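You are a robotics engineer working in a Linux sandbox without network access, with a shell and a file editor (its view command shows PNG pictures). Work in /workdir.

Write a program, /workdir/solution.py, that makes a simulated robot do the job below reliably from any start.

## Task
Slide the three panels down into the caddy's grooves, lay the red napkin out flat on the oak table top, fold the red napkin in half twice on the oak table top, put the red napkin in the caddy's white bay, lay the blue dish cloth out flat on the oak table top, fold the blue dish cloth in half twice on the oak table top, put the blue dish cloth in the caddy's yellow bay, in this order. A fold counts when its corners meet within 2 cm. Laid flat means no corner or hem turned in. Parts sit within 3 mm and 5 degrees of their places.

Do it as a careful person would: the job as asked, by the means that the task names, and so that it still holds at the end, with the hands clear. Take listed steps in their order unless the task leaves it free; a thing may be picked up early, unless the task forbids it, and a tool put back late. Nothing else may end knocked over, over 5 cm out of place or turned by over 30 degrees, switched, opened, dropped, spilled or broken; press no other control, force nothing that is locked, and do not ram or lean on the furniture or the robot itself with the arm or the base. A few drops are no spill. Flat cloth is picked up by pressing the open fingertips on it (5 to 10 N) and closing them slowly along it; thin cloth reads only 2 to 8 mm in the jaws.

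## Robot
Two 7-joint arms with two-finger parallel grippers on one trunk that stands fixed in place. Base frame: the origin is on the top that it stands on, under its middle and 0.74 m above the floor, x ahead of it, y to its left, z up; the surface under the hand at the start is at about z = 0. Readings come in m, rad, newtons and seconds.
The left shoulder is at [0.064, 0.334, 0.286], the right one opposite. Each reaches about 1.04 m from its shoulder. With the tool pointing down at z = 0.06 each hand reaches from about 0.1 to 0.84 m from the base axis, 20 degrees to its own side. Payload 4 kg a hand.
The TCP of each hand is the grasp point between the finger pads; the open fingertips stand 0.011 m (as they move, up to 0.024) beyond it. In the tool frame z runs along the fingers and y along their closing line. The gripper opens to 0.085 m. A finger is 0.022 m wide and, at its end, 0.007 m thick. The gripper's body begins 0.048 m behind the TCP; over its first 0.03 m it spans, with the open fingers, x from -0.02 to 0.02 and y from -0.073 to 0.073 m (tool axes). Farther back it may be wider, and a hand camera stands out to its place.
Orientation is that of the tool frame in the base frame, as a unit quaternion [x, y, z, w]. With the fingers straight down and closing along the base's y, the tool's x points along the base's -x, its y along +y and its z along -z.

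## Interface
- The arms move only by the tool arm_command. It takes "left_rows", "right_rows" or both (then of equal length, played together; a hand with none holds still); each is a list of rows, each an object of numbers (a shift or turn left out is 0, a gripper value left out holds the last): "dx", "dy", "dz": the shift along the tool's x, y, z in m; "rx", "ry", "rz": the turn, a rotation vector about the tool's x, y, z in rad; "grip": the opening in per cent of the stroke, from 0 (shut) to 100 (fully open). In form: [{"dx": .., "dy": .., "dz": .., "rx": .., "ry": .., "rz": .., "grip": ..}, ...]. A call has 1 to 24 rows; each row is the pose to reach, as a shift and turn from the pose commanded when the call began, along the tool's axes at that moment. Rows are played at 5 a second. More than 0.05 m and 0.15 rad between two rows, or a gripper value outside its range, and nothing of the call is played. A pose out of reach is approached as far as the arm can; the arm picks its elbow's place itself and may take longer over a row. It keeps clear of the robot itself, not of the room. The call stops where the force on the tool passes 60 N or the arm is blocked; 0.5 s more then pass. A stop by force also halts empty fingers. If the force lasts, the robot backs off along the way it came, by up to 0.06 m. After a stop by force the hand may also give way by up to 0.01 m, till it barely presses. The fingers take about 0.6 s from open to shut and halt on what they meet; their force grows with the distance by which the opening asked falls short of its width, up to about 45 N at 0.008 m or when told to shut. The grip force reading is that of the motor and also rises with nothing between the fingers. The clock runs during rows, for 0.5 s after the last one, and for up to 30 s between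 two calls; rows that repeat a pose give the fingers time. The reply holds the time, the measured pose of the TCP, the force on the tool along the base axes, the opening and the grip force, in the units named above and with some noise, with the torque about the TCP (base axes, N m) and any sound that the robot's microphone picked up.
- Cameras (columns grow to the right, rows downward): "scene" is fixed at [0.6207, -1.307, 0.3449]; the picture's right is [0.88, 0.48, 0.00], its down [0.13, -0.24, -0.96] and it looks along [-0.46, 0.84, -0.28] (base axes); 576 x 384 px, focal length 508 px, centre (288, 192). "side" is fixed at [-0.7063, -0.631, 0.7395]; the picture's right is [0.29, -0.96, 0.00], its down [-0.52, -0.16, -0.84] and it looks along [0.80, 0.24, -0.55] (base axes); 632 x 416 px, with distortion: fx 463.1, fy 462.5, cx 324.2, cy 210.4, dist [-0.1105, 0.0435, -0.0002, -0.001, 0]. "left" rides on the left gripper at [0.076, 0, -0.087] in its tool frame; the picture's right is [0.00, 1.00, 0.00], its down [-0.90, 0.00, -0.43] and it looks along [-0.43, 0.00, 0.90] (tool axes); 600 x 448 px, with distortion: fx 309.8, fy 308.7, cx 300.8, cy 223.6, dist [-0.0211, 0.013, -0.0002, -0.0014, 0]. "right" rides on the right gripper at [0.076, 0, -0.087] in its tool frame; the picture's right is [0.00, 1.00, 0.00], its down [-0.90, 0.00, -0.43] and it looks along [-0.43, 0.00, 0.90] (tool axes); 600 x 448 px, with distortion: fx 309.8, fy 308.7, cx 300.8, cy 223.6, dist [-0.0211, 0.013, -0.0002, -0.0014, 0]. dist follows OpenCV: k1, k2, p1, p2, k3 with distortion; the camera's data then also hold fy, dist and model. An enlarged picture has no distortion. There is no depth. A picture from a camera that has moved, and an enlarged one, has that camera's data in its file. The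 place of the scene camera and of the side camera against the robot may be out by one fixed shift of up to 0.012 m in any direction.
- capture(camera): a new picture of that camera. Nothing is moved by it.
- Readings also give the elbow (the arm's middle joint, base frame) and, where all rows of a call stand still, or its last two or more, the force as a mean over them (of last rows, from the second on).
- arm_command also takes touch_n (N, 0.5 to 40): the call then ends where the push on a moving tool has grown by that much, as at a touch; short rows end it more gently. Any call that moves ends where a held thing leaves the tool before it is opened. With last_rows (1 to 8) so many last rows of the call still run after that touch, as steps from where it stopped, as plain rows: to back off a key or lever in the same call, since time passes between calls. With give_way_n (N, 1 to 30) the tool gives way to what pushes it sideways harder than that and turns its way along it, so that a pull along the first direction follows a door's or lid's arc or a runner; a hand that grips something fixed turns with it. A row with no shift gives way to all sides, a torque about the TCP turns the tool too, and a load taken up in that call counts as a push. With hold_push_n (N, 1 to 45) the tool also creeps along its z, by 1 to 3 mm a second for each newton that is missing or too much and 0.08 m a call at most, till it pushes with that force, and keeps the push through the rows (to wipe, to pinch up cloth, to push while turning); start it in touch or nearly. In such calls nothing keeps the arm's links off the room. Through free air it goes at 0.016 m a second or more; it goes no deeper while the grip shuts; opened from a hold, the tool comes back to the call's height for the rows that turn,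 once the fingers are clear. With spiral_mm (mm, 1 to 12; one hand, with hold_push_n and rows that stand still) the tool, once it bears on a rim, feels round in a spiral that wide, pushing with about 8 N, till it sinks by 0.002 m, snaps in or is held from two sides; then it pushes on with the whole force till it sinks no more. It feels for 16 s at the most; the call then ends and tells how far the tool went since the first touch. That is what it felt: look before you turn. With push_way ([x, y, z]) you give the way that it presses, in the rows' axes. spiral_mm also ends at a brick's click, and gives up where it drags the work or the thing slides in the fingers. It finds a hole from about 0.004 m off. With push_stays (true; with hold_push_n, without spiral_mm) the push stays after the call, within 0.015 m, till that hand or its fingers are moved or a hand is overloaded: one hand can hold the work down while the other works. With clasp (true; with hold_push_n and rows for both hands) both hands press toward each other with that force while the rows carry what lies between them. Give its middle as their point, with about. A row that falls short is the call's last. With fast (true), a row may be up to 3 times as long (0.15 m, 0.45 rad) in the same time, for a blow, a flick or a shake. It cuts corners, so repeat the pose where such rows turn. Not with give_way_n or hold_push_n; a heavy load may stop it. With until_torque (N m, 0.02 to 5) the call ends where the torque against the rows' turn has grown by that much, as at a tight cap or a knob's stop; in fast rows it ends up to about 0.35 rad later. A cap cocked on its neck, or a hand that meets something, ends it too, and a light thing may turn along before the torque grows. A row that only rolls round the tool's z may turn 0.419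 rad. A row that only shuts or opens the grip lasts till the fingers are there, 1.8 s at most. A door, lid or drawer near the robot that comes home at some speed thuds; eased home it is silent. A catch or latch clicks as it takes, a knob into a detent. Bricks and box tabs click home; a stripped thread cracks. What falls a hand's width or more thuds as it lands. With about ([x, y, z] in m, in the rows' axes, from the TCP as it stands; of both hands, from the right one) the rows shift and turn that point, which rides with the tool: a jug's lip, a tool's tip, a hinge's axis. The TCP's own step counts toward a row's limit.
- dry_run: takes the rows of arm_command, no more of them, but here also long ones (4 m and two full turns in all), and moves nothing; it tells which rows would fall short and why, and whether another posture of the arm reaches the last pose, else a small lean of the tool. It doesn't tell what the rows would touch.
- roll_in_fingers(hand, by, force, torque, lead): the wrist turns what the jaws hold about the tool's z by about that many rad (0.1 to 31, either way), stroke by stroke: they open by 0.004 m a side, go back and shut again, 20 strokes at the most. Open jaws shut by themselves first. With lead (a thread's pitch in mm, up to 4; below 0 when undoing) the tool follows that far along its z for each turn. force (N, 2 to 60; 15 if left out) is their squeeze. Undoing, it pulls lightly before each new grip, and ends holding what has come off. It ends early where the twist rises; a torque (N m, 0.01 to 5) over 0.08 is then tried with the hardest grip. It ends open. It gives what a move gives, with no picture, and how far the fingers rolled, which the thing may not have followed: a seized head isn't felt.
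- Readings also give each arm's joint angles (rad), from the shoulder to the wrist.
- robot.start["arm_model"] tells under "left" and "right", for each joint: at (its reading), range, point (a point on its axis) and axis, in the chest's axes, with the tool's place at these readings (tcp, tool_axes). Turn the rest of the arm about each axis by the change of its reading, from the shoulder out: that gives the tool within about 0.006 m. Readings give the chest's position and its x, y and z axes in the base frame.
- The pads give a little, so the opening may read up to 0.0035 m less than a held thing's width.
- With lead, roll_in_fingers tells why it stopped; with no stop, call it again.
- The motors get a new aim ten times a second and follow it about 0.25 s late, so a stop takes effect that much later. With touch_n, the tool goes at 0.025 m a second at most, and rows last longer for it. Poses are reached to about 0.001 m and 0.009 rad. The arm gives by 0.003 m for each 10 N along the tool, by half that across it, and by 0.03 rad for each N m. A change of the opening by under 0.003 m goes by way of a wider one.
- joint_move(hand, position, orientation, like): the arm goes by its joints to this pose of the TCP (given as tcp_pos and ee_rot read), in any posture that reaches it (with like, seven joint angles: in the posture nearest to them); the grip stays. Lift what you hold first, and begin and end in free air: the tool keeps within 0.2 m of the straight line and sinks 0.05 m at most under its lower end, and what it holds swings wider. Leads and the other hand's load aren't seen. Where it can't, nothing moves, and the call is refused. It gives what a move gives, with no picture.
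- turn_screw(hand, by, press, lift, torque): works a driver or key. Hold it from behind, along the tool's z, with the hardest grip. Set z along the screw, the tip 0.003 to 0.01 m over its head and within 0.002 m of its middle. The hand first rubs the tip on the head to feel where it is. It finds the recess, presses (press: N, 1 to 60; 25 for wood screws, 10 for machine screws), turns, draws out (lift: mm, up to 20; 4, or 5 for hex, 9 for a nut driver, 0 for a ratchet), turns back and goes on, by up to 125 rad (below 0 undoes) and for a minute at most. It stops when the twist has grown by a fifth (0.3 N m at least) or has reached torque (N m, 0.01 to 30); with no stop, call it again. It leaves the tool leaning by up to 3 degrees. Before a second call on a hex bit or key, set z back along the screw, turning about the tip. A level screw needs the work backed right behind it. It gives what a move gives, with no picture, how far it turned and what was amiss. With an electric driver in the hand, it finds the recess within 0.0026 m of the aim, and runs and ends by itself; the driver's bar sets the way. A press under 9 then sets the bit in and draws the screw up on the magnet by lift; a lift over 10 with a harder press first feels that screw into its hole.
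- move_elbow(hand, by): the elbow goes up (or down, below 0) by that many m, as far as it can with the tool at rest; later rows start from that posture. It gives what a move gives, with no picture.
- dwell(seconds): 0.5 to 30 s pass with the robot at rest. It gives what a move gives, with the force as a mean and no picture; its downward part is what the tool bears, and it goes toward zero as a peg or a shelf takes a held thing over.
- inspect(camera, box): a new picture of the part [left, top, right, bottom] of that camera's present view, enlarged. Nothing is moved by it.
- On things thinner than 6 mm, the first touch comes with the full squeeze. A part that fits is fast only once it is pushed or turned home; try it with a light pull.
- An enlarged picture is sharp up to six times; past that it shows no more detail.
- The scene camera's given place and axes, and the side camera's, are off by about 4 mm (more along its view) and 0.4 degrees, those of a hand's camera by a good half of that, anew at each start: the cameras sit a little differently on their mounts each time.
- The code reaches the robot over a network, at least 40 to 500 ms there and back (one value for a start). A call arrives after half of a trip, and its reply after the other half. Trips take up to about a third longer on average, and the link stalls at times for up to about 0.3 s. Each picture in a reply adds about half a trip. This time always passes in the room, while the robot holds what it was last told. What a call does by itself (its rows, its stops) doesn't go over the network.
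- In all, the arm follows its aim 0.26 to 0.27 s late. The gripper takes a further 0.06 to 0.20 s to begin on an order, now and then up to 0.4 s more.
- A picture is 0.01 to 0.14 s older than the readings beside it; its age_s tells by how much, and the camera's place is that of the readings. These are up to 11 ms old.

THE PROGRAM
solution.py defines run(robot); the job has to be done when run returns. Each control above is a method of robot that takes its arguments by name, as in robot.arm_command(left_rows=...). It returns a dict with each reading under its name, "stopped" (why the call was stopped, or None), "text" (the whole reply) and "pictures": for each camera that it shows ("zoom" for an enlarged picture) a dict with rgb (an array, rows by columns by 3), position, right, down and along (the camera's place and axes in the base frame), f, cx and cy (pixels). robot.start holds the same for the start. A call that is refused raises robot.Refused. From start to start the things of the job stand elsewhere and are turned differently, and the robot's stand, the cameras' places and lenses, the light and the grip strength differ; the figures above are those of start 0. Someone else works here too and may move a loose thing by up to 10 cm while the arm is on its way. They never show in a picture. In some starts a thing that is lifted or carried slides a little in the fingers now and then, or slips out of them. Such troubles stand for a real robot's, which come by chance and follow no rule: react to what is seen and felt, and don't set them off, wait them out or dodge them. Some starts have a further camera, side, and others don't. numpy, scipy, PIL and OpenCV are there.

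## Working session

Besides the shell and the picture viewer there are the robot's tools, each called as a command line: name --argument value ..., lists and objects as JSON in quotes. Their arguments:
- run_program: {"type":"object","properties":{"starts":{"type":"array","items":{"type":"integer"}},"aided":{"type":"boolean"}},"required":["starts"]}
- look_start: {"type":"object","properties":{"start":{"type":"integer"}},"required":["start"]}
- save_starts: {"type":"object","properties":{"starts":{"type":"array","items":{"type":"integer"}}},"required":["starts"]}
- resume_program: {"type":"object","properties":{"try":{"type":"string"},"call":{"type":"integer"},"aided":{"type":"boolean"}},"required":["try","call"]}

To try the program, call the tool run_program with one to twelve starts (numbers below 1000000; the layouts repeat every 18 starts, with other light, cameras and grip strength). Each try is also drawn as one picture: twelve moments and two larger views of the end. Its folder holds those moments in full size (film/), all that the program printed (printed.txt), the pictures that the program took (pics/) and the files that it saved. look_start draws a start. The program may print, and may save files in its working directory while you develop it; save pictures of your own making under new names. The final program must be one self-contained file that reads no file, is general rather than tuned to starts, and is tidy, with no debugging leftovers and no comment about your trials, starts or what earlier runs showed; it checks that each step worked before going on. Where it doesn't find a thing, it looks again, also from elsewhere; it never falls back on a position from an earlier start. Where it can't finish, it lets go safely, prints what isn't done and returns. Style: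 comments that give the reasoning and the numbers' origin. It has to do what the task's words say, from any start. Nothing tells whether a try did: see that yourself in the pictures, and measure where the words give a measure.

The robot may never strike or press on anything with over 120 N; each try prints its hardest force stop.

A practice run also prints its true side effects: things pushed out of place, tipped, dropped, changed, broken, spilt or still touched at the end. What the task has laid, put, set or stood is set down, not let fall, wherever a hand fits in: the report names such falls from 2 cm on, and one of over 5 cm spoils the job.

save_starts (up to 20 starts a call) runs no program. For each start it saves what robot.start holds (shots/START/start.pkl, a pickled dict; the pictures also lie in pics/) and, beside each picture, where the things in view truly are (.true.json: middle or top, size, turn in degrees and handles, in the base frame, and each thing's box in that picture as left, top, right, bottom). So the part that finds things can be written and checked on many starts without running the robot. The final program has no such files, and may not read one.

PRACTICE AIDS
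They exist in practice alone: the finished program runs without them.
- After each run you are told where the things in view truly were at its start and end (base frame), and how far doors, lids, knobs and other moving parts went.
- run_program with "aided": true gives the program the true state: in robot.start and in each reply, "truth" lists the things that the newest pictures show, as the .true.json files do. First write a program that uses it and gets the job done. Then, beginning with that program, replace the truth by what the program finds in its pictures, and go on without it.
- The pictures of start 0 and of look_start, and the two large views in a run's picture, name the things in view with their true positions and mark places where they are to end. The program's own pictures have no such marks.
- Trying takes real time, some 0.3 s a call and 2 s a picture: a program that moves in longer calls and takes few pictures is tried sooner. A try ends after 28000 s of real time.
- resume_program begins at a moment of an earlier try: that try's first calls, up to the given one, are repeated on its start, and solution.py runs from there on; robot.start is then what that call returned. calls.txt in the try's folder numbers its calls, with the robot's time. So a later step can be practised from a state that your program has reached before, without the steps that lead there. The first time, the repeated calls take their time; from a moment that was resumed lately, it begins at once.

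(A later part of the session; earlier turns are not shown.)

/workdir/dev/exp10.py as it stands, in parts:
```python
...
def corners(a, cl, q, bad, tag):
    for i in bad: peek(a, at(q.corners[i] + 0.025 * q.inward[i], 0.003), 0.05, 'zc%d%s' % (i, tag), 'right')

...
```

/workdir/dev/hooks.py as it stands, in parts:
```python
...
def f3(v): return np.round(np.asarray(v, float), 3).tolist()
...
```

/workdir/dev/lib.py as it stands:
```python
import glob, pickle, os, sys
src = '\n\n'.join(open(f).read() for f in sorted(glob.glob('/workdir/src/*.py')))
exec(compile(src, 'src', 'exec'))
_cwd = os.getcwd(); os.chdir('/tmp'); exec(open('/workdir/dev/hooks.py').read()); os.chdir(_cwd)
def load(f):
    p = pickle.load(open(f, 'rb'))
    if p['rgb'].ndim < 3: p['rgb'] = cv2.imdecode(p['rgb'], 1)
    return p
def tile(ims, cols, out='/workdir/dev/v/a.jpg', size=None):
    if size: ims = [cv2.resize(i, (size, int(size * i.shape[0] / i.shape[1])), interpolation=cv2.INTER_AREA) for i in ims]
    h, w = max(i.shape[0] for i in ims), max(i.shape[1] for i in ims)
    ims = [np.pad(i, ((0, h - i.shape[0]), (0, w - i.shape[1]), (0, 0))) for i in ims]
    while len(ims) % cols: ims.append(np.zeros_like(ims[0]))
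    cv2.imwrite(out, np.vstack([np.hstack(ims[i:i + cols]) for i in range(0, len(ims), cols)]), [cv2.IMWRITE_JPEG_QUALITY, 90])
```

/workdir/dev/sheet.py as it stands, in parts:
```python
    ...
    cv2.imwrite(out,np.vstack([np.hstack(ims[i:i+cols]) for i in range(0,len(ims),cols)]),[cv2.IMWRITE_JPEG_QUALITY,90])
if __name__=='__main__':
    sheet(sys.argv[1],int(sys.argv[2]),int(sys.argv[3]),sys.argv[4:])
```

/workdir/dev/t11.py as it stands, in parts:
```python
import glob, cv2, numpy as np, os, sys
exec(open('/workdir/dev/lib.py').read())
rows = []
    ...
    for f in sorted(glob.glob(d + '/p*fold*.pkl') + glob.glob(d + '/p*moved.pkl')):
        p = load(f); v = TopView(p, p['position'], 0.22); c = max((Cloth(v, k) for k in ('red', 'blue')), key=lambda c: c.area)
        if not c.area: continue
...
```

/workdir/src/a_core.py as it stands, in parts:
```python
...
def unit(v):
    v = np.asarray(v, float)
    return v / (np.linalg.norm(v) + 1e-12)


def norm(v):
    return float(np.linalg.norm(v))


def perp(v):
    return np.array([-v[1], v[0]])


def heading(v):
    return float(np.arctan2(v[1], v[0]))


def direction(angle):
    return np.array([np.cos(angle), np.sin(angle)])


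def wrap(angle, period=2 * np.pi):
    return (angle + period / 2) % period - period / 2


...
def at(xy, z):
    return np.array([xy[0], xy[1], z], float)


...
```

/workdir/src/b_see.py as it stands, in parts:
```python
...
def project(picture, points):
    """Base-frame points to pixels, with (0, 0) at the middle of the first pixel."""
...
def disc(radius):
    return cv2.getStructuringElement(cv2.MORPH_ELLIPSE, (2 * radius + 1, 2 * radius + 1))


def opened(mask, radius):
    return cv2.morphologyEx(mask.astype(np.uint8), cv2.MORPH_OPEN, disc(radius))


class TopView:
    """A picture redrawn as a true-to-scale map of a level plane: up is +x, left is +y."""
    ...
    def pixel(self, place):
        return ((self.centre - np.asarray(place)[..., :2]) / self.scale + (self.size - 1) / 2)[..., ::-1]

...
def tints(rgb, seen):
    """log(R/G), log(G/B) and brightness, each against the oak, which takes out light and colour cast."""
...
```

View /workdir/dev/v/a.jpg

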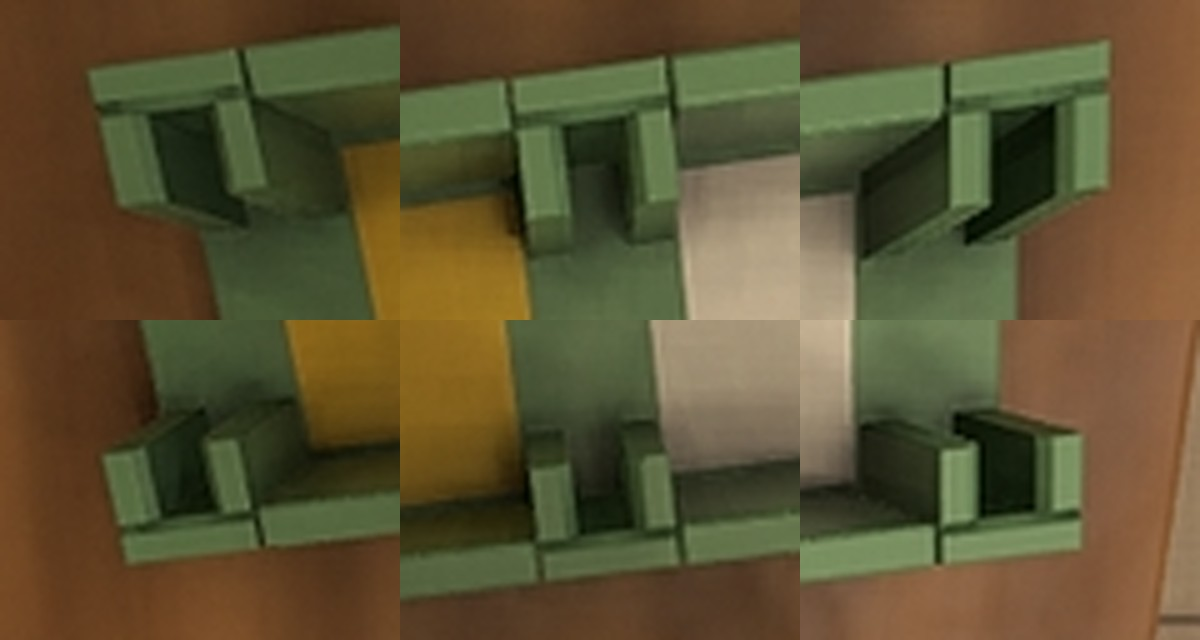

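View /workdir/start0/pics/000_scene.png

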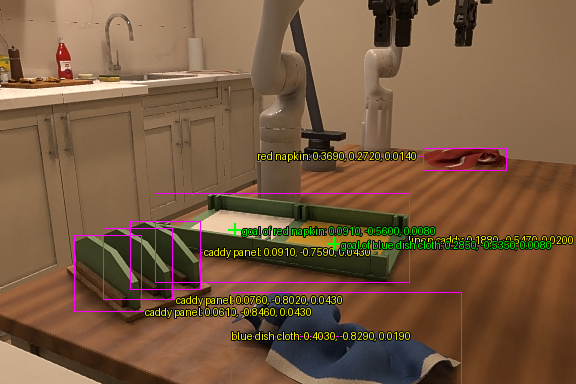

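```bash
cd /workdir && cat > dev/t12.py <<'E'
exec(open('dev/lib.py').read())
def rect(p, c, yaw, z, xr, yr, s):
    u=direction(yaw); v=perp(u)
    xs=np.arange(xr[0],xr[1],s); ys=np.arange(yr[0],yr[1],s)
    A,B=np.meshgrid(xs,ys); P=c[:2]+A[...,None]*u+B[...,None]*v
    uv=project(p,np.dstack([P,np.full(A.shape,z)])).astype(np.float32)
    im=cv2.remap(p['rgb'],uv[...,0],uv[...,1],cv2.INTER_CUBIC)[:,:,::-1].copy()
    return im
def ticks(im,xr,yr,s,d=0.005):
    for x in np.arange(np.ceil(xr[0]/d)*d,xr[1],d):
        X=int(round((x-xr[0])/s)); cv2.line(im,(X,0),(X,8),(255,255,255),1); 
        if round(x/d)%2==0: cv2.putText(im,'%.0f'%(1000*x),(X-10,20),0,0.35,(255,255,255),1)
    for y in np.arange(np.ceil(yr[0]/d)*d,yr[1],d):
        Y=int(round((y-yr[0])/s)); cv2.line(im,(0,Y),(8,Y),(255,255,255),1)
        if round(y/d)%2==0: cv2.putText(im,'%.0f'%(1000*y),(10,Y+4),0,0.35,(255,255,255),1)
    return im
if __name__=='__main__':
    ims=[]
    for k in (0,5):
      p=load(glob.glob('runs/012_start%d/p002*'%k)[0]); T={t['name']:t for t in p['truth']}
      c=np.array(T['linen caddy']['centre']); yaw=np.radians(T['linen caddy']['yaw']+90)
      for ys in (-1,1):
        for x0 in (-0.196,0,0.196):
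            xr=(x0-0.025,x0+0.025); yr=(ys*0.095-0.016,ys*0.095+0.018)
            ims.append(ticks(rect(p,c,yaw,0.04,xr,yr,0.000125),xr,yr,0.000125))
    tile(ims,3)
E
python3 dev/t12.py
```

```text
(no output)
```

View /workdir/dev/v/a.jpg

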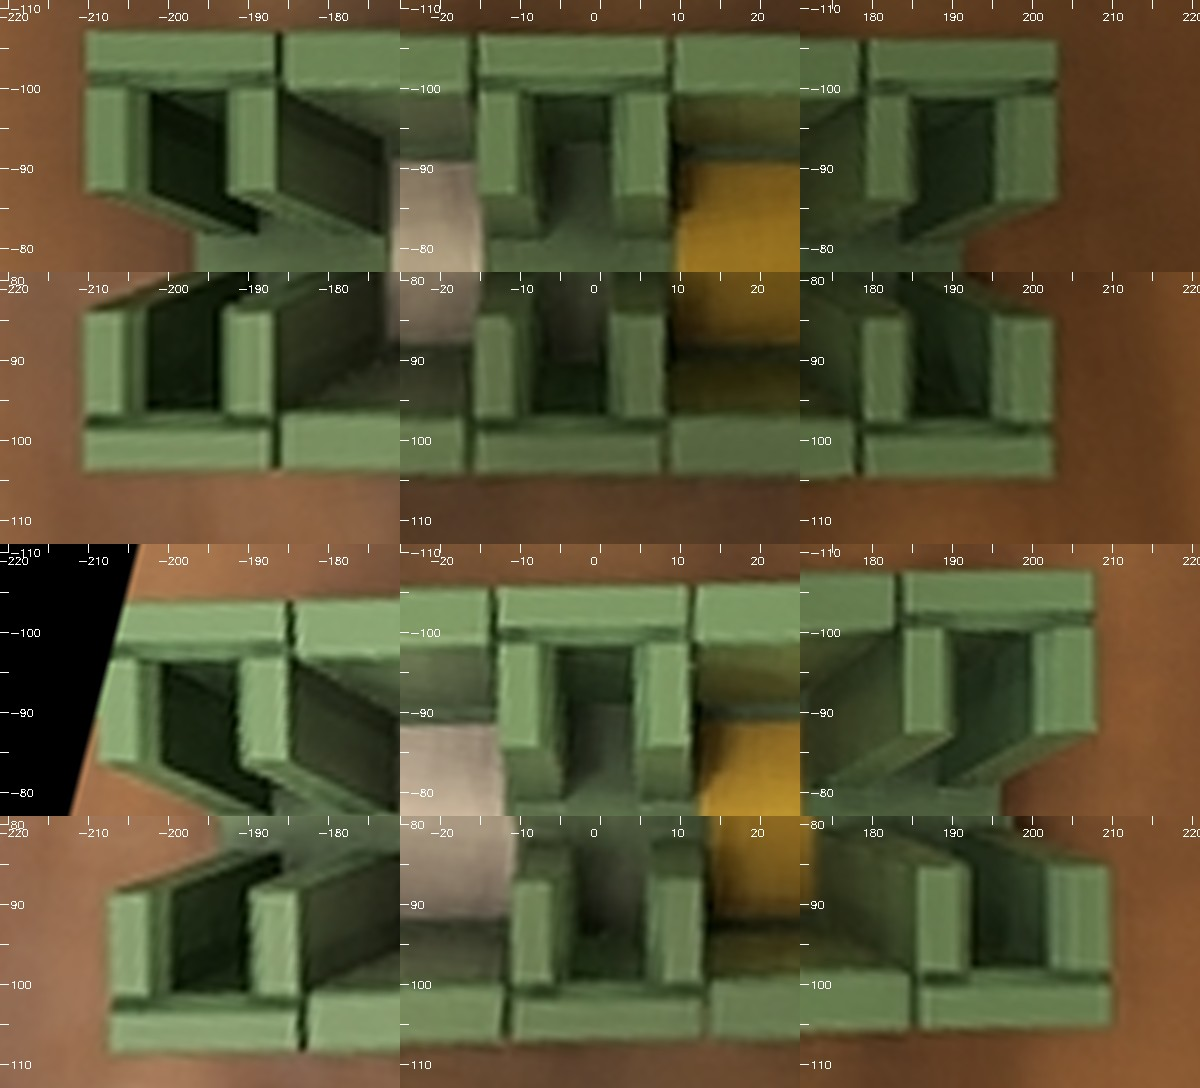

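```bash
cd /workdir && python3 - <<'E'
exec(open('dev/lib.py').read())
import json
ims=[]
for k in range(18):
    p=load(glob.glob('runs/01[23]_start%d/p001*'%k)[0]); ims.append(p['rgb'][:,:,::-1])
    T={t['name']:t for t in p['truth']}
    c=np.array(T['linen caddy']['centre']); yaw=np.radians(T['linen caddy']['yaw']+90); u=direction(yaw)
    rg,gb,li=tints(p['rgb'],np.ones(p['rgb'].shape[:2],bool))
    def s(P):
        x,y=np.round(project(p,P)).astype(int); y=min(y,446); return '%5.2f %5.2f %4.1f'%(rg[y,x],gb[y,x],li[y,x])
    pans=[t for t in p['truth'] if t['name']=='caddy panel']
    print(k,T['linen caddy']['size'],pans[0]['size'],'G',s(at(c,0.008)),'| P',s(at(pans[1]['centre'],0.072)),'| W',s(T["caddy's white bay"]['top']),'| Y',s(T["caddy's yellow bay"]['top']), f3(c[:2]), T['linen caddy']['yaw'])
tile(ims,5,size=300)
E
```

```text
0 [0.214, 0.418, 0.04] [0.196, 0.009, 0.065] G -0.56 -0.15  1.4 | P -0.59 -0.16  1.5 | W -0.30 -0.39  2.6 | Y -0.12  0.70  1.5 [0.188, -0.547] -83.0
1 [0.214, 0.418, 0.04] [0.196, 0.009, 0.065] G -0.55 -0.12  1.4 | P -0.60 -0.11  1.4 | W -0.29 -0.37  2.4 | Y -0.13  0.69  1.6 [0.19, -0.547] -84.0
2 [0.214, 0.418, 0.04] [0.196, 0.009, 0.065] G -0.53 -0.11  1.3 | P -0.59 -0.09  1.4 | W -0.29 -0.36  2.5 | Y -0.11  0.71  1.5 [0.203, -0.557] -81.0
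3 [0.214, 0.418, 0.04] [0.196, 0.009, 0.065] G -0.51 -0.16  1.6 | P -0.59 -0.11  1.4 | W -0.34 -0.38  2.4 | Y -0.16  0.68  1.7 [0.165, -0.546] -90.0
4 [0.214, 0.418, 0.04] [0.196, 0.009, 0.065] G -0.55 -0.14  1.4 | P -0.61 -0.12  1.5 | W -0.31 -0.38  2.5 | Y -0.13  0.69  1.6 [0.175, -0.536] -83.0
5 [0.214, 0.418, 0.04] [0.196, 0.009, 0.065] G -0.55 -0.12  1.5 | P -0.60 -0.11  1.5 | W -0.32 -0.37  2.4 | Y -0.14  0.68  1.6 [0.187, -0.562] -96.0
6 [0.214, 0.418, 0.04] [0.196, 0.009, 0.065] G -0.52 -0.11  1.4 | P -0.57 -0.10  1.5 | W -0.33 -0.36  2.3 | Y -0.14  0.70  1.5 [0.198, -0.524] -83.0
7 [0.214, 0.418, 0.04] [0.196, 0.009, 0.065] G -0.54 -0.11  1.4 | P -0.59 -0.11  1.5 | W -0.30 -0.36  2.4 | Y -0.13  0.69  1.6 [0.2, -0.545] -90.0
8 [0.214, 0.418, 0.04] [0.196, 0.009, 0.065] G -0.54 -0.13  1.4 | P -0.59 -0.14  1.5 | W -0.37 -0.40  2.4 | Y -0.16  0.67  1.6 [0.185, -0.554] -88.0
9 [0.214, 0.418, 0.04] [0.196, 0.009, 0.065] G -0.54 -0.12  1.4 | P -0.59 -0.12  1.3 | W -0.45 -0.41  2.3 | Y -0.14  0.66  1.5 [0.173, -0.564] -86.0
10 [0.214, 0.418, 0.04] [0.196, 0.009, 0.065] G -0.56 -0.12  1.4 | P -0.61 -0.10  1.5 | W -0.31 -0.37  2.5 | Y -0.14  0.68  1.6 [0.192, -0.543] -89.0
11 [0.214, 0.418, 0.04] [0.196, 0.009, 0.065] G -0.57 -0.15  1.5 | P -0.63 -0.12  1.5 | W -0.31 -0.40  2.5 | Y -0.14  0.68  1.6 [0.185, -0.557] -88.0
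12 [0.214, 0.418, 0.04] [0.196, 0.009, 0.065] G -0.56 -0.12  1.4 | P -0.57 -0.15  1.5 | W -0.36 -0.38  2.4 | Y -0.14  0.67  1.6 [0.197, -0.573] -85.0
13 [0.214, 0.418, 0.04] [0.196, 0.009, 0.065] G -0.53 -0.12  1.3 | P -0.59 -0.09  1.4 | W -0.29 -0.36  2.4 | Y -0.12  0.74  1.5 [0.209, -0.55] -83.0
14 [0.214, 0.418, 0.04] [0.196, 0.009, 0.065] G -0.56 -0.13  1.4 | P -0.60 -0.11  1.5 | W -0.32 -0.38  2.4 | Y -0.14  0.74  1.5 [0.189, -0.55] -92.0
15 [0.214, 0.418, 0.04] [0.196, 0.009, 0.065] G -0.55 -0.14  1.5 | P -0.60 -0.11  1.5 | W -0.32 -0.37  2.5 | Y -0.14  0.69  1.6 [0.165, -0.578] -84.0
16 [0.214, 0.418, 0.04] [0.196, 0.009, 0.065] G -0.55 -0.11  1.3 | P -0.60 -0.10  1.5 | W -0.29 -0.35  2.4 | Y -0.14  0.67  1.7 [0.244, -0.529] 94.0
17 [0.214, 0.418, 0.04] [0.196, 0.009, 0.065] G -0.56 -0.12  1.4 | P -0.56 -0.15  1.5 | W -0.29 -0.36  2.3 | Y -0.14  0.64  1.8 [0.203, -0.545] 104.0
```

View /workdir/dev/v/a.jpg

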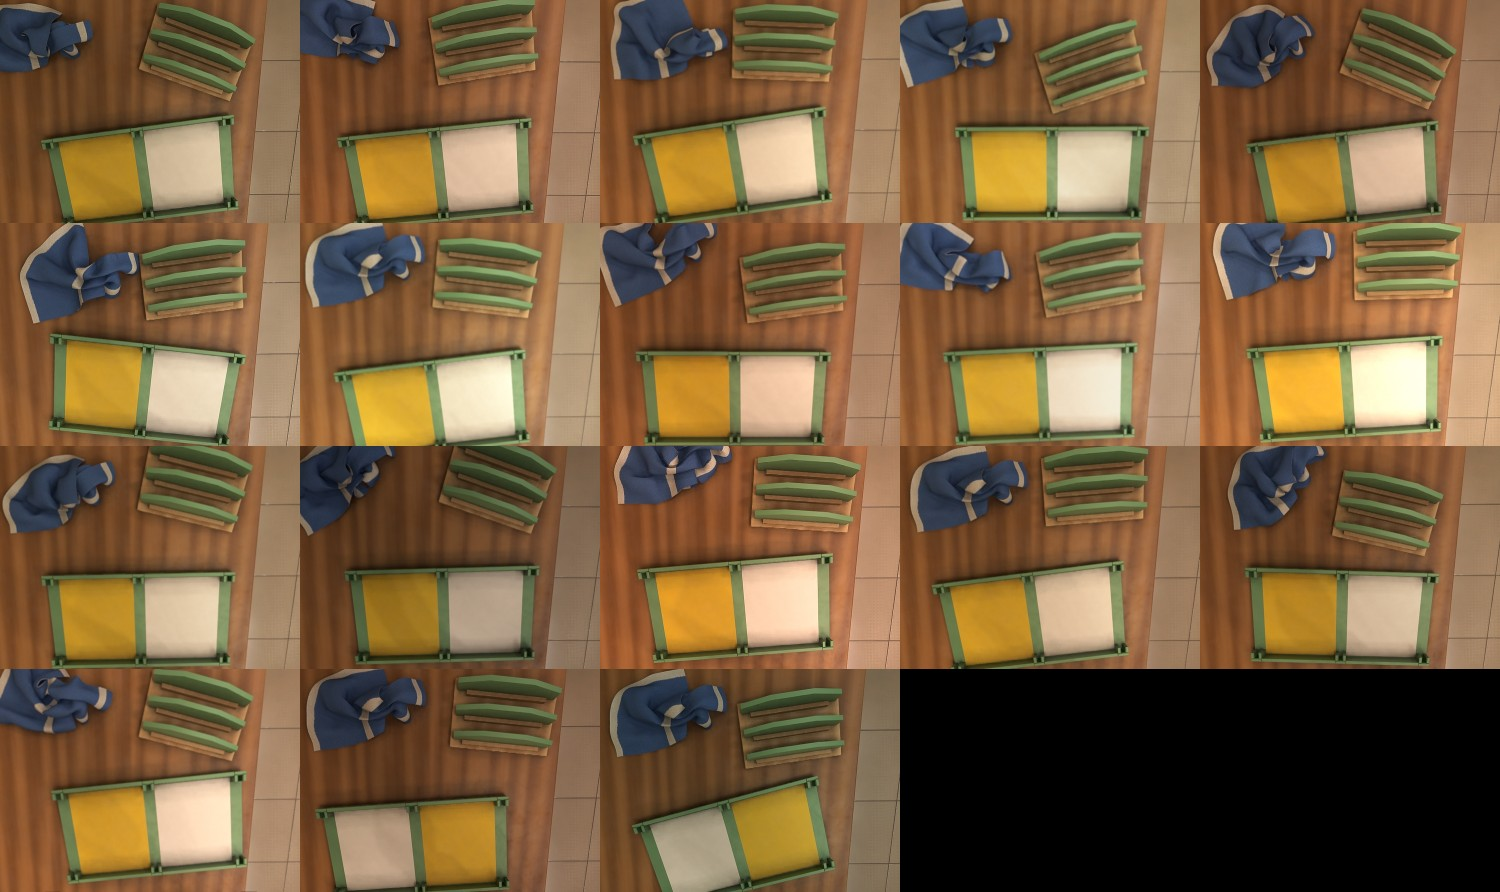

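```bash
cd /workdir && cat > src/c_caddy.py <<'E'
# ---------------------------------------------------------------------------------------------
# Seeing the caddy and the panels. Their sizes were measured in pictures from above.
# ---------------------------------------------------------------------------------------------

RIM, FLOOR = 0.04, 0.008         # heights of the caddy's walls and of its floor
PITCH = 0.195                    # from groove to groove
POST = 0.012                     # from a groove's middle to the bay's coloured floor
BEAM = 0.1065                    # half the caddy's width
PANEL = np.array([[-0.098, 0], [0.098, 0], [0.098, 0.04], [0.04, 0.065], [-0.04, 0.065], [-0.098, 0.04]])
THICK = 0.009
STAND = 0.01                     # height of the panels' feet in their stand


def green_mask(rgb, seen=None):
    rg, gb, light = tints(rgb, np.ones(rgb.shape[:2], bool) if seen is None else seen)
    return (rg < -0.33) & (gb > -0.27) & (gb < 0.3) & (light < 2.1)


def corrected(picture, error):
    """The picture's camera, shifted along and turned about its own axes."""
    axes = np.stack([picture[name] for name in ('right', 'down', 'along')], 1)
    right, down, along = (axes @ Rotation.from_rotvec(error[3:]).as_matrix()).T
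    return {**picture, 'position': picture['position'] + axes @ error[:3], 'right': right, 'down': down, 'along': along}


def green_ends(picture, pixels, outward, reach):
    """How many pixels outward of each given one the green ends. NaN where no such edge is in reach."""
    steps = np.arange(-reach - 3, reach + 3.1, 0.5)
    uv = (pixels[:, None] + steps[:, None] * outward[:, None]).astype(np.float32)
    green, rgb = (cv2.remap(image.astype(np.float32), uv[..., 0], uv[..., 1], cv2.INTER_LINEAR, borderValue=(np.nan,) * 3)
                  for image in (green_mask(picture['rgb']), picture['rgb']))
    drops = np.stack([green[:, i - 6:i].mean(1) - green[:, i + 1:i + 7].mean(1) for i in range(6, len(steps) - 6)], 1)
    best = np.argmax(np.nan_to_num(drops) - 0.1 * np.abs(steps[6:-6]) / reach, 1)
    rows = np.arange(len(best))
    # Across the edge one colour blends into the other; the shares add up to its place within a pixel.
    blend = rgb[rows[:, None], best[:, None] + np.arange(1, 12)]
    change = blend[:, :1] - blend[:, -1:]
    share = ((blend - blend[:, -1:]) * change).sum(2) / ((change ** 2).sum(2) + 1)
    place = steps[best + 1] + 0.5 * (np.clip(share, 0, 1).sum(1) - 0.5)
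    return np.where(drops[rows, best] > 0.6, place, np.nan)


class Body:
    """A green thing of known shape that stands at xy, with its length along `yaw`."""

    def __init__(self, xy, yaw):
        self.xy, self.yaw, self.match = np.array(xy, float), yaw, 0.0

    @property
    def along(self):
        return direction(self.yaw)

    def placed(self, points):
        points = np.asarray(points, float)
        level = self.xy + points[..., :1] * self.along + points[..., 1:2] * perp(self.along)
        return np.concatenate([level, points[..., 2:]], -1)

    def edge_points(self, picture, reach):
        """Points along the edges (own frame), where the picture shows them, the normals there, and the share found."""
        points, pixels, normals = [], [], []
        for a, b, inside in self.edges(picture):
            line = np.linspace(a, b, max(4, int(norm(np.subtract(a, b)) / 0.005)) + 2)[1:-1]
            uv = project(picture, self.placed(line))
            normal = perp(unit(uv[-1] - uv[0]))
            normal *= np.sign(normal @ (uv[0] - project(picture, self.placed(inside))))
            points, pixels, normals = points + list(line), pixels + list(uv), normals + [normal] * len(line)
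        points, pixels, normals = np.array(points), np.array(pixels), np.array(normals)
        shift = green_ends(picture, pixels, normals, reach)
        shown = ((pixels > 6) & (pixels < np.array(picture['rgb'].shape[1::-1]) - 7)).all(1)
        found = shown & np.isfinite(shift)
        return points[found], (pixels + shift[:, None] * normals)[found], normals[found], found.sum() / max(shown.sum(), 20)

    def fit(self, pictures, calibrate=False):
        """Moves the body till its edges lie on the pictures'. Returns the camera's error, if asked to find it."""
        error = np.zeros(6)
        for reach in (20, 8, 3):
            views = [self.edge_points(corrected(picture, error), reach) for picture in pictures]
            self.match = min(view[3] for view in views)
            if self.match < 0.1:
                break
            first = np.r_[self.xy, self.yaw, np.zeros(6 * calibrate)]
            # What the edges leave open stays as it was. The camera's mount is good to 3 mm and 0.3 degrees.
            spread = np.r_[0.03, 0.03, 0.2, [0.003] * 3, [0.005] * 3][:len(first)]

            def misfit(step):
                values = first + step * spread
                self.xy, self.yaw, error[:len(values) - 3] = values[:2], values[2], values[3:]
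                return np.concatenate([((project(corrected(picture, error), self.placed(points)) - pixels) * normals).sum(1)
                                       for picture, (points, pixels, normals, _) in zip(pictures, views)] + [0.5 * step])
            self.res = misfit(least_squares(misfit, np.zeros(len(first)), loss='soft_l1', f_scale=0.3).x)
        return error


class Caddy(Body):
    """Its length runs from the white bay to the yellow one."""

    @classmethod
    def find(cls, picture, xy):
        view = TopView(picture, xy, 0.4, FLOOR, 0.002)
        rg, gb, light = tints(view.rgb, view.seen)
        bordered = cv2.dilate(opened(green_mask(view.rgb, view.seen) & view.seen, 1), disc(3)) > 0
        middles = []
        for floor in ((gb < -0.27) & (gb > -0.6) & (light > 1.6), (gb > 0.35) & (rg < 0.1)):
            count, labels, stats, centres = cv2.connectedComponentsWithStats(opened(floor & view.seen, 2))
            bays = [i for i in range(1, count) if stats[i, 4] * view.scale ** 2 > 0.012 and bordered[labels == i].sum() > 50]
            if not bays:
                return None
            middles.append(view.place(centres[max(bays, key=lambda i: stats[i, 4])]))
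        return cls(np.mean(middles, 0), heading(middles[1] - middles[0])) if abs(norm(middles[1] - middles[0]) - PITCH) < 0.05 else None

    def edges(self, picture):
        """The walls' outer rims against the oak, and the green sills against the bays' floors."""
        rims = [([-0.2, y, RIM], [0.2, y, RIM], [0, 0, RIM]) for y in (-BEAM, BEAM)]
        sills = [([x + side * POST, -0.065, FLOOR], [x + side * POST, 0.065, FLOOR], [x, 0, FLOOR])
                 for x, side in ((-PITCH, 1), (0, -1), (0, 1), (PITCH, -1))]
        return rims + sills

    def groove(self, index):
        return self.xy + index * PITCH * self.along

    def bay(self, colour):
        return self.groove(-0.5 if colour == 'red' else 0.5)


class Panel(Body):
    """A panel standing on its long edge, with its foot at the given height."""

    def __init__(self, xy, yaw, foot=STAND):
        super().__init__(xy, yaw)
        self.corners = np.array([[x, y, z + foot] for y in (-THICK / 2, THICK / 2) for x, z in PANEL])

    @classmethod
    def find_all(cls, picture, xy, caddy):
        """Green strips of a panel's length outside the caddy."""
        view = TopView(picture, xy, 0.35, STAND + 0.045)
        mask = opened(green_mask(view.rgb, view.seen) & view.seen, 2)
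        panels = []
        for contour in cv2.findContours(mask, cv2.RETR_EXTERNAL, cv2.CHAIN_APPROX_SIMPLE)[0]:
            box = view.place(cv2.boxPoints(cv2.minAreaRect(contour)))
            width, length = sorted((box[1] - box[0], box[2] - box[1]), key=norm)
            off = box.mean(0) - caddy.xy
            outside = abs(off @ caddy.along) > PITCH + 0.04 or abs(off @ perp(caddy.along)) > BEAM + 0.03
            if outside and 0.17 < norm(length) < 0.23 and norm(width) < 0.045:
                panels.append(cls(box.mean(0), heading(length)))
        return panels

    def edges(self, picture):
        """The upper part of the outline; the stand's rails hide the foot."""
        ring = self.corners[cv2.convexHull(project(picture, self.placed(self.corners)).astype(np.float32), returnPoints=False)[:, 0]]
        middle = self.corners.mean(0)
        return [(a, b, middle) for a, b in zip(ring, np.roll(ring, 1, 0)) if min(a[2], b[2]) > self.corners[0, 2]]
E
cat > dev/t13.py <<'E'
exec(open('dev/lib.py').read())
import time
for k in range(18):
    P=[load(glob.glob('runs/01[23]_start%d/p00%d*'%(k,i))[0]) for i in (1,2,3,4,5)]
    T={t['name']:t for t in P[0]['truth']}; tc=np.array(T['linen caddy']['centre'][:2]); ty=T['linen caddy']['yaw']+90
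    t0=time.time()
    c=Caddy.find(P[0],(0.17,-0.66)); r0=c.xy-tc
    c.fit([P[1]]); r1=c.xy-tc; m=c.match
    err=c.fit([P[1],P[4]],True); r2=c.xy-tc
    print(k,'find',np.round(r0*1e3),'one',np.round(r1*1e3,1),'two',np.round(r2*1e3,1),'yaw %.2f'%np.degrees(wrap(c.yaw-np.radians(ty))),'m %.2f %.2f rms %.2f'%(m,c.match,np.sqrt(np.mean(c.res**2))),'err',np.round(err[:3]*1e3,1),np.round(np.degrees(err[3:]),2),end=' ')
    tp=[np.array(t['centre'][:2]) for t in P[0]['truth'] if t['name']=='caddy panel']
    print(len(Panel.find_all(P[0],(0.1,-0.75),c)),end=' ')
    for i in (2,3):
        pic=corrected(P[i],err); ps=Panel.find_all(pic,(0.08,-0.8),c); p=min(ps,key=lambda p:norm(p.xy-[0.08,-0.8])); p.fit([pic])
        d=p.xy-min(tp,key=lambda t:norm(t-p.xy)); d=np.array([d@p.along,d@perp(p.along)])*np.sign(p.along[0])
        print('|',len(ps),np.round(d*1e3,1),'%.2f %.2f'%(p.match,np.sqrt(np.mean(p.res**2))),end='')
    print(' %.1fs'%(time.time()-t0))
E
python3 dev/t13.py
```

```text
0 find [-3. -3.] one [-3.6 -0.7] two [-1.1 -0.6] yaw 0.13 m 1.00 1.00 rms 0.68 err [-2.3  0.8 -4.1] [-0.15 -0.06 -0.  ] 3 | 3 [ 0.5 -1.6] 1.00 1.09| 3 [ 0.1 -0.1] 1.00 0.87 1.6s
1 find [4. 2.] one [3. 2.] two [-0.7  1.1] yaw 0.08 m 1.00 1.00 rms 0.72 err [  0.6 -10.9  -4.1] [-1.37  0.35  0.04] 3 | 3 [-0.8 -3.4] 1.00 1.22| 3 [3.2 4.4] 1.00 1.19 1.6s
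2 find [-3.  0.] one [-2.8  1.7] two [-0.6  1. ] yaw -0.46 m 1.00 1.00 rms 0.60 err [-2.7  1.8 -5.2] [-0.02  0.05  0.03] 3 | 3 [0.5 1.7] 1.00 0.97| 3 [0.5 1.6] 1.00 0.97 1.5s
3 find [-2. -3.] one [-2.2 -0.1] two [-1.2  0.1] yaw 0.41 m 1.00 1.00 rms 0.63 err [-0.9  8.5 -2.5] [ 0.82 -0.05 -0.01] 3 | 3 [-1.   3.6] 1.00 1.00| 3 [-1.6 -1.2] 1.00 1.17 1.9s
4 find [-1. -1.] one [-0.7  0.5] two [-1.9  0.6] yaw 0.11 m 1.00 1.00 rms 0.64 err [ 2.   3.4 -3.3] [ 0.23 -0.13 -0.03] 3 | 3 [-0.5  0.4] 1.00 1.02| 3 [-1.2 -0.5] 1.00 0.95 1.3s
5 find [1. 1.] one [0.4 0.6] two [ 0.7 -2.2] yaw -0.48 m 1.00 1.00 rms 0.70 err [-0.8 -2.1 -0.5] [0.09 0.05 0.  ] 3 | 3 [-0.4 -2.3] 1.00 0.96| 3 [ 1.7 -1.7] 1.00 0.77 1.3s
6 find [ 2. -3.] one [ 2.7 -1. ] two [ 1.1 -1.3] yaw -0.01 m 1.00 1.00 rms 0.59 err [ 0.4  0.8 -2.1] [0.03 0.11 0.05] 3 | 3 [ 1.3 -2.1] 1.00 0.91| 3 [ 1.9 -1.1] 1.00 0.98 1.3s
7 find [3. 4.] one [2.6 2.8] two [0.5 1.5] yaw 0.06 m 1.00 1.00 rms 0.64 err [-0.1 -0.7 -1.2] [0.03 0.23 0.04] 3 | 3 [-0.1  0.9] 1.00 0.97| 3 [2.3 2.2] 1.00 1.04 1.4s
8 find [0. 1.] one [1.1 2.7] two [ 0.6 -0.8] yaw 0.50 m 1.00 1.00 rms 0.58 err [ 2.2 -1.8 -4.7] [-0.02 -0.22 -0.03] 3 | 3 [ 0.4 -2.7] 1.00 0.61| 3 [ 2.2 -0.9] 1.00 0.90 1.4s
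9 find [-0. -3.] one [ 0.5 -2.8] two [-1.2 -1.5] yaw -0.08 m 1.00 1.00 rms 0.66 err [ 1.2  2.  -0.8] [0.03 0.04 0.02] 3 | 3 [-2.3 -0.8] 1.00 0.93| 3 [-0.7  0.1] 1.00 1.05 1.3s
10 find [ 1. -2.] one [1.  0.1] two [-0.9 -0.7] yaw -0.06 m 1.00 1.00 rms 0.60 err [ 2.1 -0.5 -4.2] [-0.18 -0.03  0.  ] 3 | 3 [-0.6 -1.4] 1.00 0.91| 3 [-0.6 -1.2] 1.00 0.96 1.4s
11 find [-0.  0.] one [-1.   3.5] two [-1.7 -0.1] yaw -0.25 m 1.00 1.00 rms 0.62 err [ 0.2 -0.8 -5.5] [0.03 0.04 0.02] 2 | 3 [-0.3 -0.3] 1.00 1.00| 3 [-0.4  0.2] 1.00 0.93 1.5s
12 find [0. 2.] one [0.6 3.6] two [1.1 1.7] yaw -0.56 m 1.00 1.00 rms 0.68 err [-0.4  0.  -4.1] [-0.01 -0.03  0.01] 3 | 3 [1.6 1. ] 1.00 0.97| 3 [1.6 2.3] 1.00 1.00 1.3s
13 find [-3.  0.] one [-2.3  1.9] two [-2.1  0.7] yaw -0.11 m 1.00 1.00 rms 0.65 err [ 0.3  0.1 -5.8] [-0.17 -0.06 -0.02] 3 | 3 [-2.1  0.3] 1.00 0.96| 3 [-0.8  1.4] 1.00 0.96 1.5s
14 find [-4. -2.] one [-3.  1.] two [-1.6  0.3] yaw 0.23 m 1.00 1.00 rms 0.67 err [-0.4  0.9 -6.1] [-0.15 -0.14 -0.03] 3 | 3 [-0.5 -0.1] 1.00 1.12| 3 [-0.4 -0.2] 1.00 1.10 1.5s
15 find [-1. -0.] one [-0.2  3.4] two [0.2 0.3] yaw -0.36 m 0.92 1.00 rms 0.60 err [-0.3  1.8 -8.3] [ 0.02 -0.08 -0.02] 3 | 3 [0.5 0.2] 1.00 0.85| 3 [0.6 0.9] 1.00 0.87 1.6s
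16 find [1. 1.] one [0.6 0.9] two [-1.1  1.2] yaw -0.06 m 1.00 1.00 rms 0.65 err [ 1.3  1.4 -1.1] [0.08 0.04 0.05] 3 | 3 [-0.9  0.2] 1.00 0.92| 3 [-0.6 -0.1] 1.00 0.96 1.4s
17 find [-1.  3.] one [-0.4  4.9] two [-0.2 -0.2] yaw 0.34 m 1.00 1.00 rms 0.67 err [ -1.6 -10.3  -7.9] [-0.99  0.15  0.05] 3 | 3 [-0.8 -5.2] 1.00 1.01| 3 [1.2 3.1] 1.00 0.81 1.6s
```

```bash
cd /workdir && cat > dev/t14.py <<'E'
exec(open('dev/lib.py').read())
data=[]
for k in range(18):
    P=[load(glob.glob('runs/01[23]_start%d/p00%d*'%(k,i))[0]) for i in (1,2,3,4,5)]
    c=Caddy.find(P[0],(0.17,-0.66)); c.fit([P[1]]); 
    cv=[(P[i],c.edge_points(P[i],6)) for i in (0,1,4)]
    ps=Panel.find_all(P[2],(0.08,-0.8),c); pv=[]
    for p in ps:
        p.fit([P[2]]); pv.append((p,[(P[i],p.edge_points(P[i],12)) for i in (2,3)]))
    data.append((c,cv,pv))
def cpts(pts,g):
    q=pts.copy(); rim=q[:,2]>0.02
    q[rim,1]=np.sign(q[rim,1])*(BEAM+g[0]); q[rim,2]+=g[1]
    inner=~rim&(np.abs(q[:,0])<0.05); outer=~rim&~inner
    q[inner,0]+=np.sign(q[inner,0])*g[2]; q[outer,0]+=np.sign(q[outer,0])*g[3]; return q
def ppts(pts,g):
    q=pts.copy(); f=np.clip((np.abs(q[:,0])-0.04)/0.058,0,1)
    q[:,0]+=np.sign(q[:,0])*(g[4]*f+g[5]*np.minimum(np.abs(q[:,0])/0.04,1)*(1-f)); q[:,2]+=g[6]*f+g[7]*(1-f); q[:,1]*=1+g[8]/0.0045; return q
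def res1(x,g,d):
    c,cv,pv=d; e=x[:6]*[.003,.003,.003,.005,.005,.005]; out=[x[:6]*2]
    b=Body(c.xy+x[6:8]*1e-3,c.yaw+x[8]*.01)
    for pic,(pts,pix,n,_) in cv: out.append(((project(corrected(pic,e),b.placed(cpts(pts,g)))-pix)*n).sum(1))
    for j,(p,vs) in enumerate(pv[:3]):
        b=Body(p.xy+x[9+3*j:11+3*j]*1e-3,p.yaw+x[11+3*j]*.01)
        for pic,(pts,pix,n,_) in vs: out.append(((project(corrected(pic,e),b.placed(ppts(pts,g)))-pix)*n).sum(1))
    return np.concatenate(out)
G=[]
for d in data:
    f=lambda x: np.r_[res1(x[:18],x[18:]*1e-3,d),x[18:]*0.3]
    r=least_squares(f,np.zeros(27),loss='soft_l1',f_scale=0.3); G.append(r.x[18:])
    print(np.round(r.x[18:],1),'rms %.2f'%np.sqrt(np.mean(r.fun**2)),np.round(r.x[:3]*3,1),np.round(r.x[3:6]*.005*57.3,2))
print('beam rim post outer | len flat shoulder top thick',np.round(np.mean(G,0),2),np.round(np.std(G,0),2))
E
python3 dev/t14.py
```

```text
[-0.6 -2.2  1.  -0.9 -0.1  0.2 -0.   0.3  0. ] rms 0.53 [-1.9  1.6  0.2] [ 0.08 -0.02 -0.29]
[-1.  -0.1  1.  -0.7  0.  -0.3  0.1 -0.2  0.1] rms 0.20 [ 2.1 -0.5  1.8] [ 0.06  0.21 -0.14]
[-1.  -0.7  0.8 -1.  -0.2  0.4 -0.3 -0.2 -0. ] rms 0.17 [-2.4  0.5 -1.3] [-0.06  0.03  0.05]
[-0.3 -3.   0.9 -0.8 -0.1  0.4  0.   0.2  0. ] rms 0.17 [-1.2  0.2 -1. ] [-0.14 -0.05  0.14]
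[-0.4 -2.4  0.9 -0.7 -0.1  0.1 -0.  -0.2 -0. ] rms 0.20 [ 2.4  1.5 -0.2] [ 0.09 -0.14 -0.08]
[-1.1  0.7  1.  -0.7  0.1  0.3 -0.1  0.   0. ] rms 0.31 [-1.2 -1.9  2.8] [ 0.19  0.13 -0.13]
[ 0.3 -4.2  0.9 -0.3  0.4 -0.7 -0.1  0.3 -0. ] rms 0.21 [0.1 1.3 0.3] [0.15 0.11 0.16]
[-0.7 -0.2  0.9 -0.3  0.3  0.5  0.1  0.4  0. ] rms 0.20 [-0.4  0.5  1.6] [0.25 0.2  0.27]
[ 0.2 -5.1  0.8 -0.8 -0.1 -0.2 -0.3  0.4 -0. ] rms 0.43 [ 2.4 -0.4 -0.8] [ 0.25 -0.2  -0.14]
[-0.8  0.3  0.9 -0.3  0.4  0.1 -0.1 -0.1 -0. ] rms 0.16 [1.1 2.4 1.9] [ 0.16 -0.01  0.23]
[-0.7 -0.7  0.9 -0.5  0.1  0.   0.   0.2  0. ] rms 0.26 [ 2.2 -1.  -1.5] [-0.17  0.01 -0.25]
[ 0.1 -4.9  0.9 -1.  -0.1 -0.3 -0.3 -0.   0.1] rms 0.37 [ 0.1 -1.1 -1.5] [0.1  0.03 0.08]
[-1.  -0.4  1.  -0.9 -0.3  0.4  0.1 -0.   0. ] rms 0.17 [0.1 0.5 0.2] [ 0.17 -0.05 -0.11]
[-0.3 -3.5  0.9 -0.9 -0.2 -0.3  0.1 -0.   0. ] rms 0.15 [ 0.6  0.4 -1.7] [-0.   -0.12  0.14]
[-0.9 -1.6  0.9 -1.2 -0.3  0.  -0.1 -0.3  0. ] rms 0.19 [-0.5 -0.4 -1.6] [-0.18 -0.17  0.15]
[-0.6 -2.6  0.8 -1.1 -0.5  0.9 -0.1  0.1  0.1] rms 0.18 [-0.3  1.4 -3.9] [ 0.1  -0.11  0.09]
[-0.  -4.3  0.9 -0.8 -0.1  0.4 -0.1  0.1  0. ] rms 0.21 [1.2 0.1 2.3] [0.03 0.04 0.13]
[-0.8 -1.8  0.9 -1.  -0.4  0.4  0.2  0.  -0. ] rms 0.21 [ 1.4 -1.8 -1.6] [ 0.22 -0.22  0.07]
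beam rim post outer | len flat shoulder top thick [-0.52 -2.03  0.93 -0.77 -0.07  0.11 -0.05  0.05  0.02] [0.43 1.79 0.05 0.26 0.24 0.37 0.13 0.2  0.03]
```

```bash
cd /workdir && python3 - <<'E'
s=open('src/c_caddy.py').read()
s=s.replace("POST = 0.012  ","POST = 0.013  ").replace("BEAM = 0.1065 ","BEAM = 0.1057 ")
s=s.replace("""                return np.concatenate([((project(corrected(picture, error), self.placed(points)) - pixels) * normals).sum(1)
                                       for picture, (points, pixels, normals, _) in zip(pictures, views)] + [0.5 * step])
            self.res = misfit(least_squares(misfit, np.zeros(len(first)), loss='soft_l1', f_scale=0.3).x)
""","""                off = np.concatenate([((project(corrected(picture, error), self.placed(points)) - pixels) * normals).sum(1)
                                      for picture, (points, pixels, normals, _) in zip(pictures, views)])
                return np.r_[np.arcsinh(off / 0.5), 2 * step]      # arcsinh tames the false edges
            self.res = misfit(least_squares(misfit, np.zeros(len(first))).x) / 2
""")
open('src/c_caddy.py','w').write(s)
E
sed -i 's/c.fit(\[P\[1\],P\[4\]\],True)/c.fit([P[0],P[1],P[4]],True)/' dev/t13.py; python3 dev/t13.py
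```

```text
0 find [-3. -3.] one [-3.7 -1.5] two [-1.  -0.7] yaw 0.43 m 1.00 1.00 rms 0.24 err [-2.2  1.  -0.7] [-0.02  0.01 -0.3 ] 3 | 3 [-0.6 -1.1] 1.00 0.18| 3 [-0.8 -0.5] 1.00 0.26 2.0s
1 find [4. 2.] one [2.9 1.6] two [-0.6  1.1] yaw 0.19 m 1.00 1.00 rms 0.25 err [1.9 0.  1.8] [ 0.13  0.23 -0.12] 3 | 3 [0.1 0.9] 1.00 0.15| 3 [-0.1  0.9] 1.00 0.15 1.9s
2 find [-3.  0.] one [-2.8  1. ] two [-0.6  1.1] yaw -0.45 m 1.00 1.00 rms 0.22 err [-2.5  1.4 -2. ] [0.03 0.05 0.01] 3 | 3 [-0.4  2.2] 1.00 0.12| 3 [-0.7  1.6] 1.00 0.09 1.7s
3 find [-2. -3.] one [-2.2 -0.8] two [-1.  0.] yaw 0.39 m 1.00 1.00 rms 0.25 err [-0.5 -0.7 -1.5] [-0.26 -0.1   0.  ] 3 | 3 [-1.3  0.6] 1.00 0.11| 2 [-0.6  0.9] 1.00 0.08 1.8s
4 find [-1. -1.] one [-0.7 -0.2] two [-1.8  0.4] yaw 0.20 m 1.00 1.00 rms 0.26 err [ 2.3  1.3 -0.4] [ 0.06 -0.12 -0.14] 3 | 3 [-1.3 -0.4] 1.00 0.14| 3 [-1.4 -0.2] 1.00 0.14 2.1s
5 find [1. 1.] one [0.1 0.2] two [ 0.8 -2.1] yaw -0.35 m 1.00 1.00 rms 0.26 err [-1.4 -1.6  2.8] [ 0.25  0.16 -0.12] 3 | 3 [ 0.5 -2. ] 1.00 0.11| 3 [ 0.3 -2. ] 1.00 0.27 2.3s
6 find [ 2. -3.] one [ 2.4 -1.5] two [ 1.1 -1.5] yaw 0.01 m 1.00 1.00 rms 0.29 err [ 0.4 -1.7  0.5] [-0.19  0.12  0.03] 3 | 3 [ 0.7 -2.9] 1.00 0.17| 3 [ 1.2 -0.6] 1.00 0.13 1.8s
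7 find [3. 4.] one [2.2 2.5] two [0.5 1.5] yaw -0.14 m 1.00 1.00 rms 0.28 err [0.1 0.  2.4] [0.22 0.16 0.21] 3 | 3 [0.6 1.3] 1.00 0.11| 3 [1.1 1.4] 1.00 0.13 1.7s
8 find [0. 1.] one [1.1 1.9] two [ 0.7 -0.9] yaw 0.71 m 1.00 1.00 rms 0.27 err [ 2.4 -2.9 -1.6] [-0.07 -0.19 -0.24] 3 | 3 [ 0.8 -2.7] 1.00 0.17| 3 [ 1.4 -0.8] 1.00 0.14 1.7s
9 find [-0. -3.] one [ 0.6 -3.1] two [-1.  -1.3] yaw -0.28 m 1.00 1.00 rms 0.25 err [1.4 2.  2.6] [ 0.14 -0.03  0.2 ] 3 | 3 [-1.7 -0.7] 1.00 0.10| 3 [-1.3 -0.6] 1.00 0.07 1.7s
10 find [ 1. -2.] one [ 1.  -0.7] two [-0.9 -0.8] yaw 0.18 m 1.00 1.00 rms 0.26 err [ 2.1 -0.7 -0.9] [-0.12  0.03 -0.24] 3 | 3 [-1.3 -0.8] 1.00 0.12| 3 [-1.5 -1.1] 1.00 0.10 1.7s
11 find [-0.  0.] one [-1.   2.7] two [-1.6 -0. ] yaw -0.23 m 1.00 1.00 rms 0.24 err [ 0.2 -3.2 -2.7] [-0.19  0.04  0.  ] 2 | 3 [-1.1 -1.3] 1.00 0.12| 3 [-1.1  0.6] 1.00 0.12 1.7s
12 find [0. 2.] one [0.5 2.9] two [1.1 1.9] yaw -0.49 m 1.00 1.00 rms 0.23 err [-0.4  0.9 -0.6] [ 0.2   0.   -0.06] 3 | 3 [1.2 1.9] 1.00 0.12| 3 [0.7 1.9] 1.00 0.11 1.9s
13 find [-3.  0.] one [-2.4  1.2] two [-2.2  0.6] yaw -0.20 m 1.00 1.00 rms 0.25 err [ 0.4 -0.8 -2.6] [-0.17 -0.09  0.06] 3 | 3 [-1.7 -0. ] 1.00 0.13| 3 [-1.5  1. ] 1.00 0.12 1.7s
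14 find [-4. -2.] one [-3.   0.3] two [-1.5  0.3] yaw 0.12 m 1.00 1.00 rms 0.24 err [-0.4  0.3 -2.8] [-0.12 -0.17  0.07] 3 | 3 [-1.5  0.3] 1.00 0.15| 3 [-1.5 -0.1] 1.00 0.13 1.7s
15 find [-1. -0.] one [0.  0.2] two [0.4 0.6] yaw -0.43 m 1.00 1.00 rms 0.23 err [-0.4  0.7 -5.3] [-0.02 -0.09  0.04] 3 | 3 [-0.1  0.3] 1.00 0.11| 3 [-0.1  1.2] 1.00 0.10 1.7s
16 find [1. 1.] one [0.6 0.6] two [-1.4  1. ] yaw -0.10 m 1.00 1.00 rms 0.26 err [ 0.8 -2.   1.4] [-0.26  0.09  0.09] 3 | 3 [-1.1 -0.8] 1.00 0.11| 3 [-1.   1.2] 1.00 0.10 1.7s
17 find [-1.  3.] one [-0.6  4.1] two [-0.2 -0.2] yaw 0.25 m 1.00 1.00 rms 0.23 err [ 1.  -1.7 -2.7] [ 0.2  -0.18  0.05] 3 | 3 [-0.6 -1.2] 1.00 0.15| 3 [-0.9 -0.8] 1.00 0.24 1.7s
```

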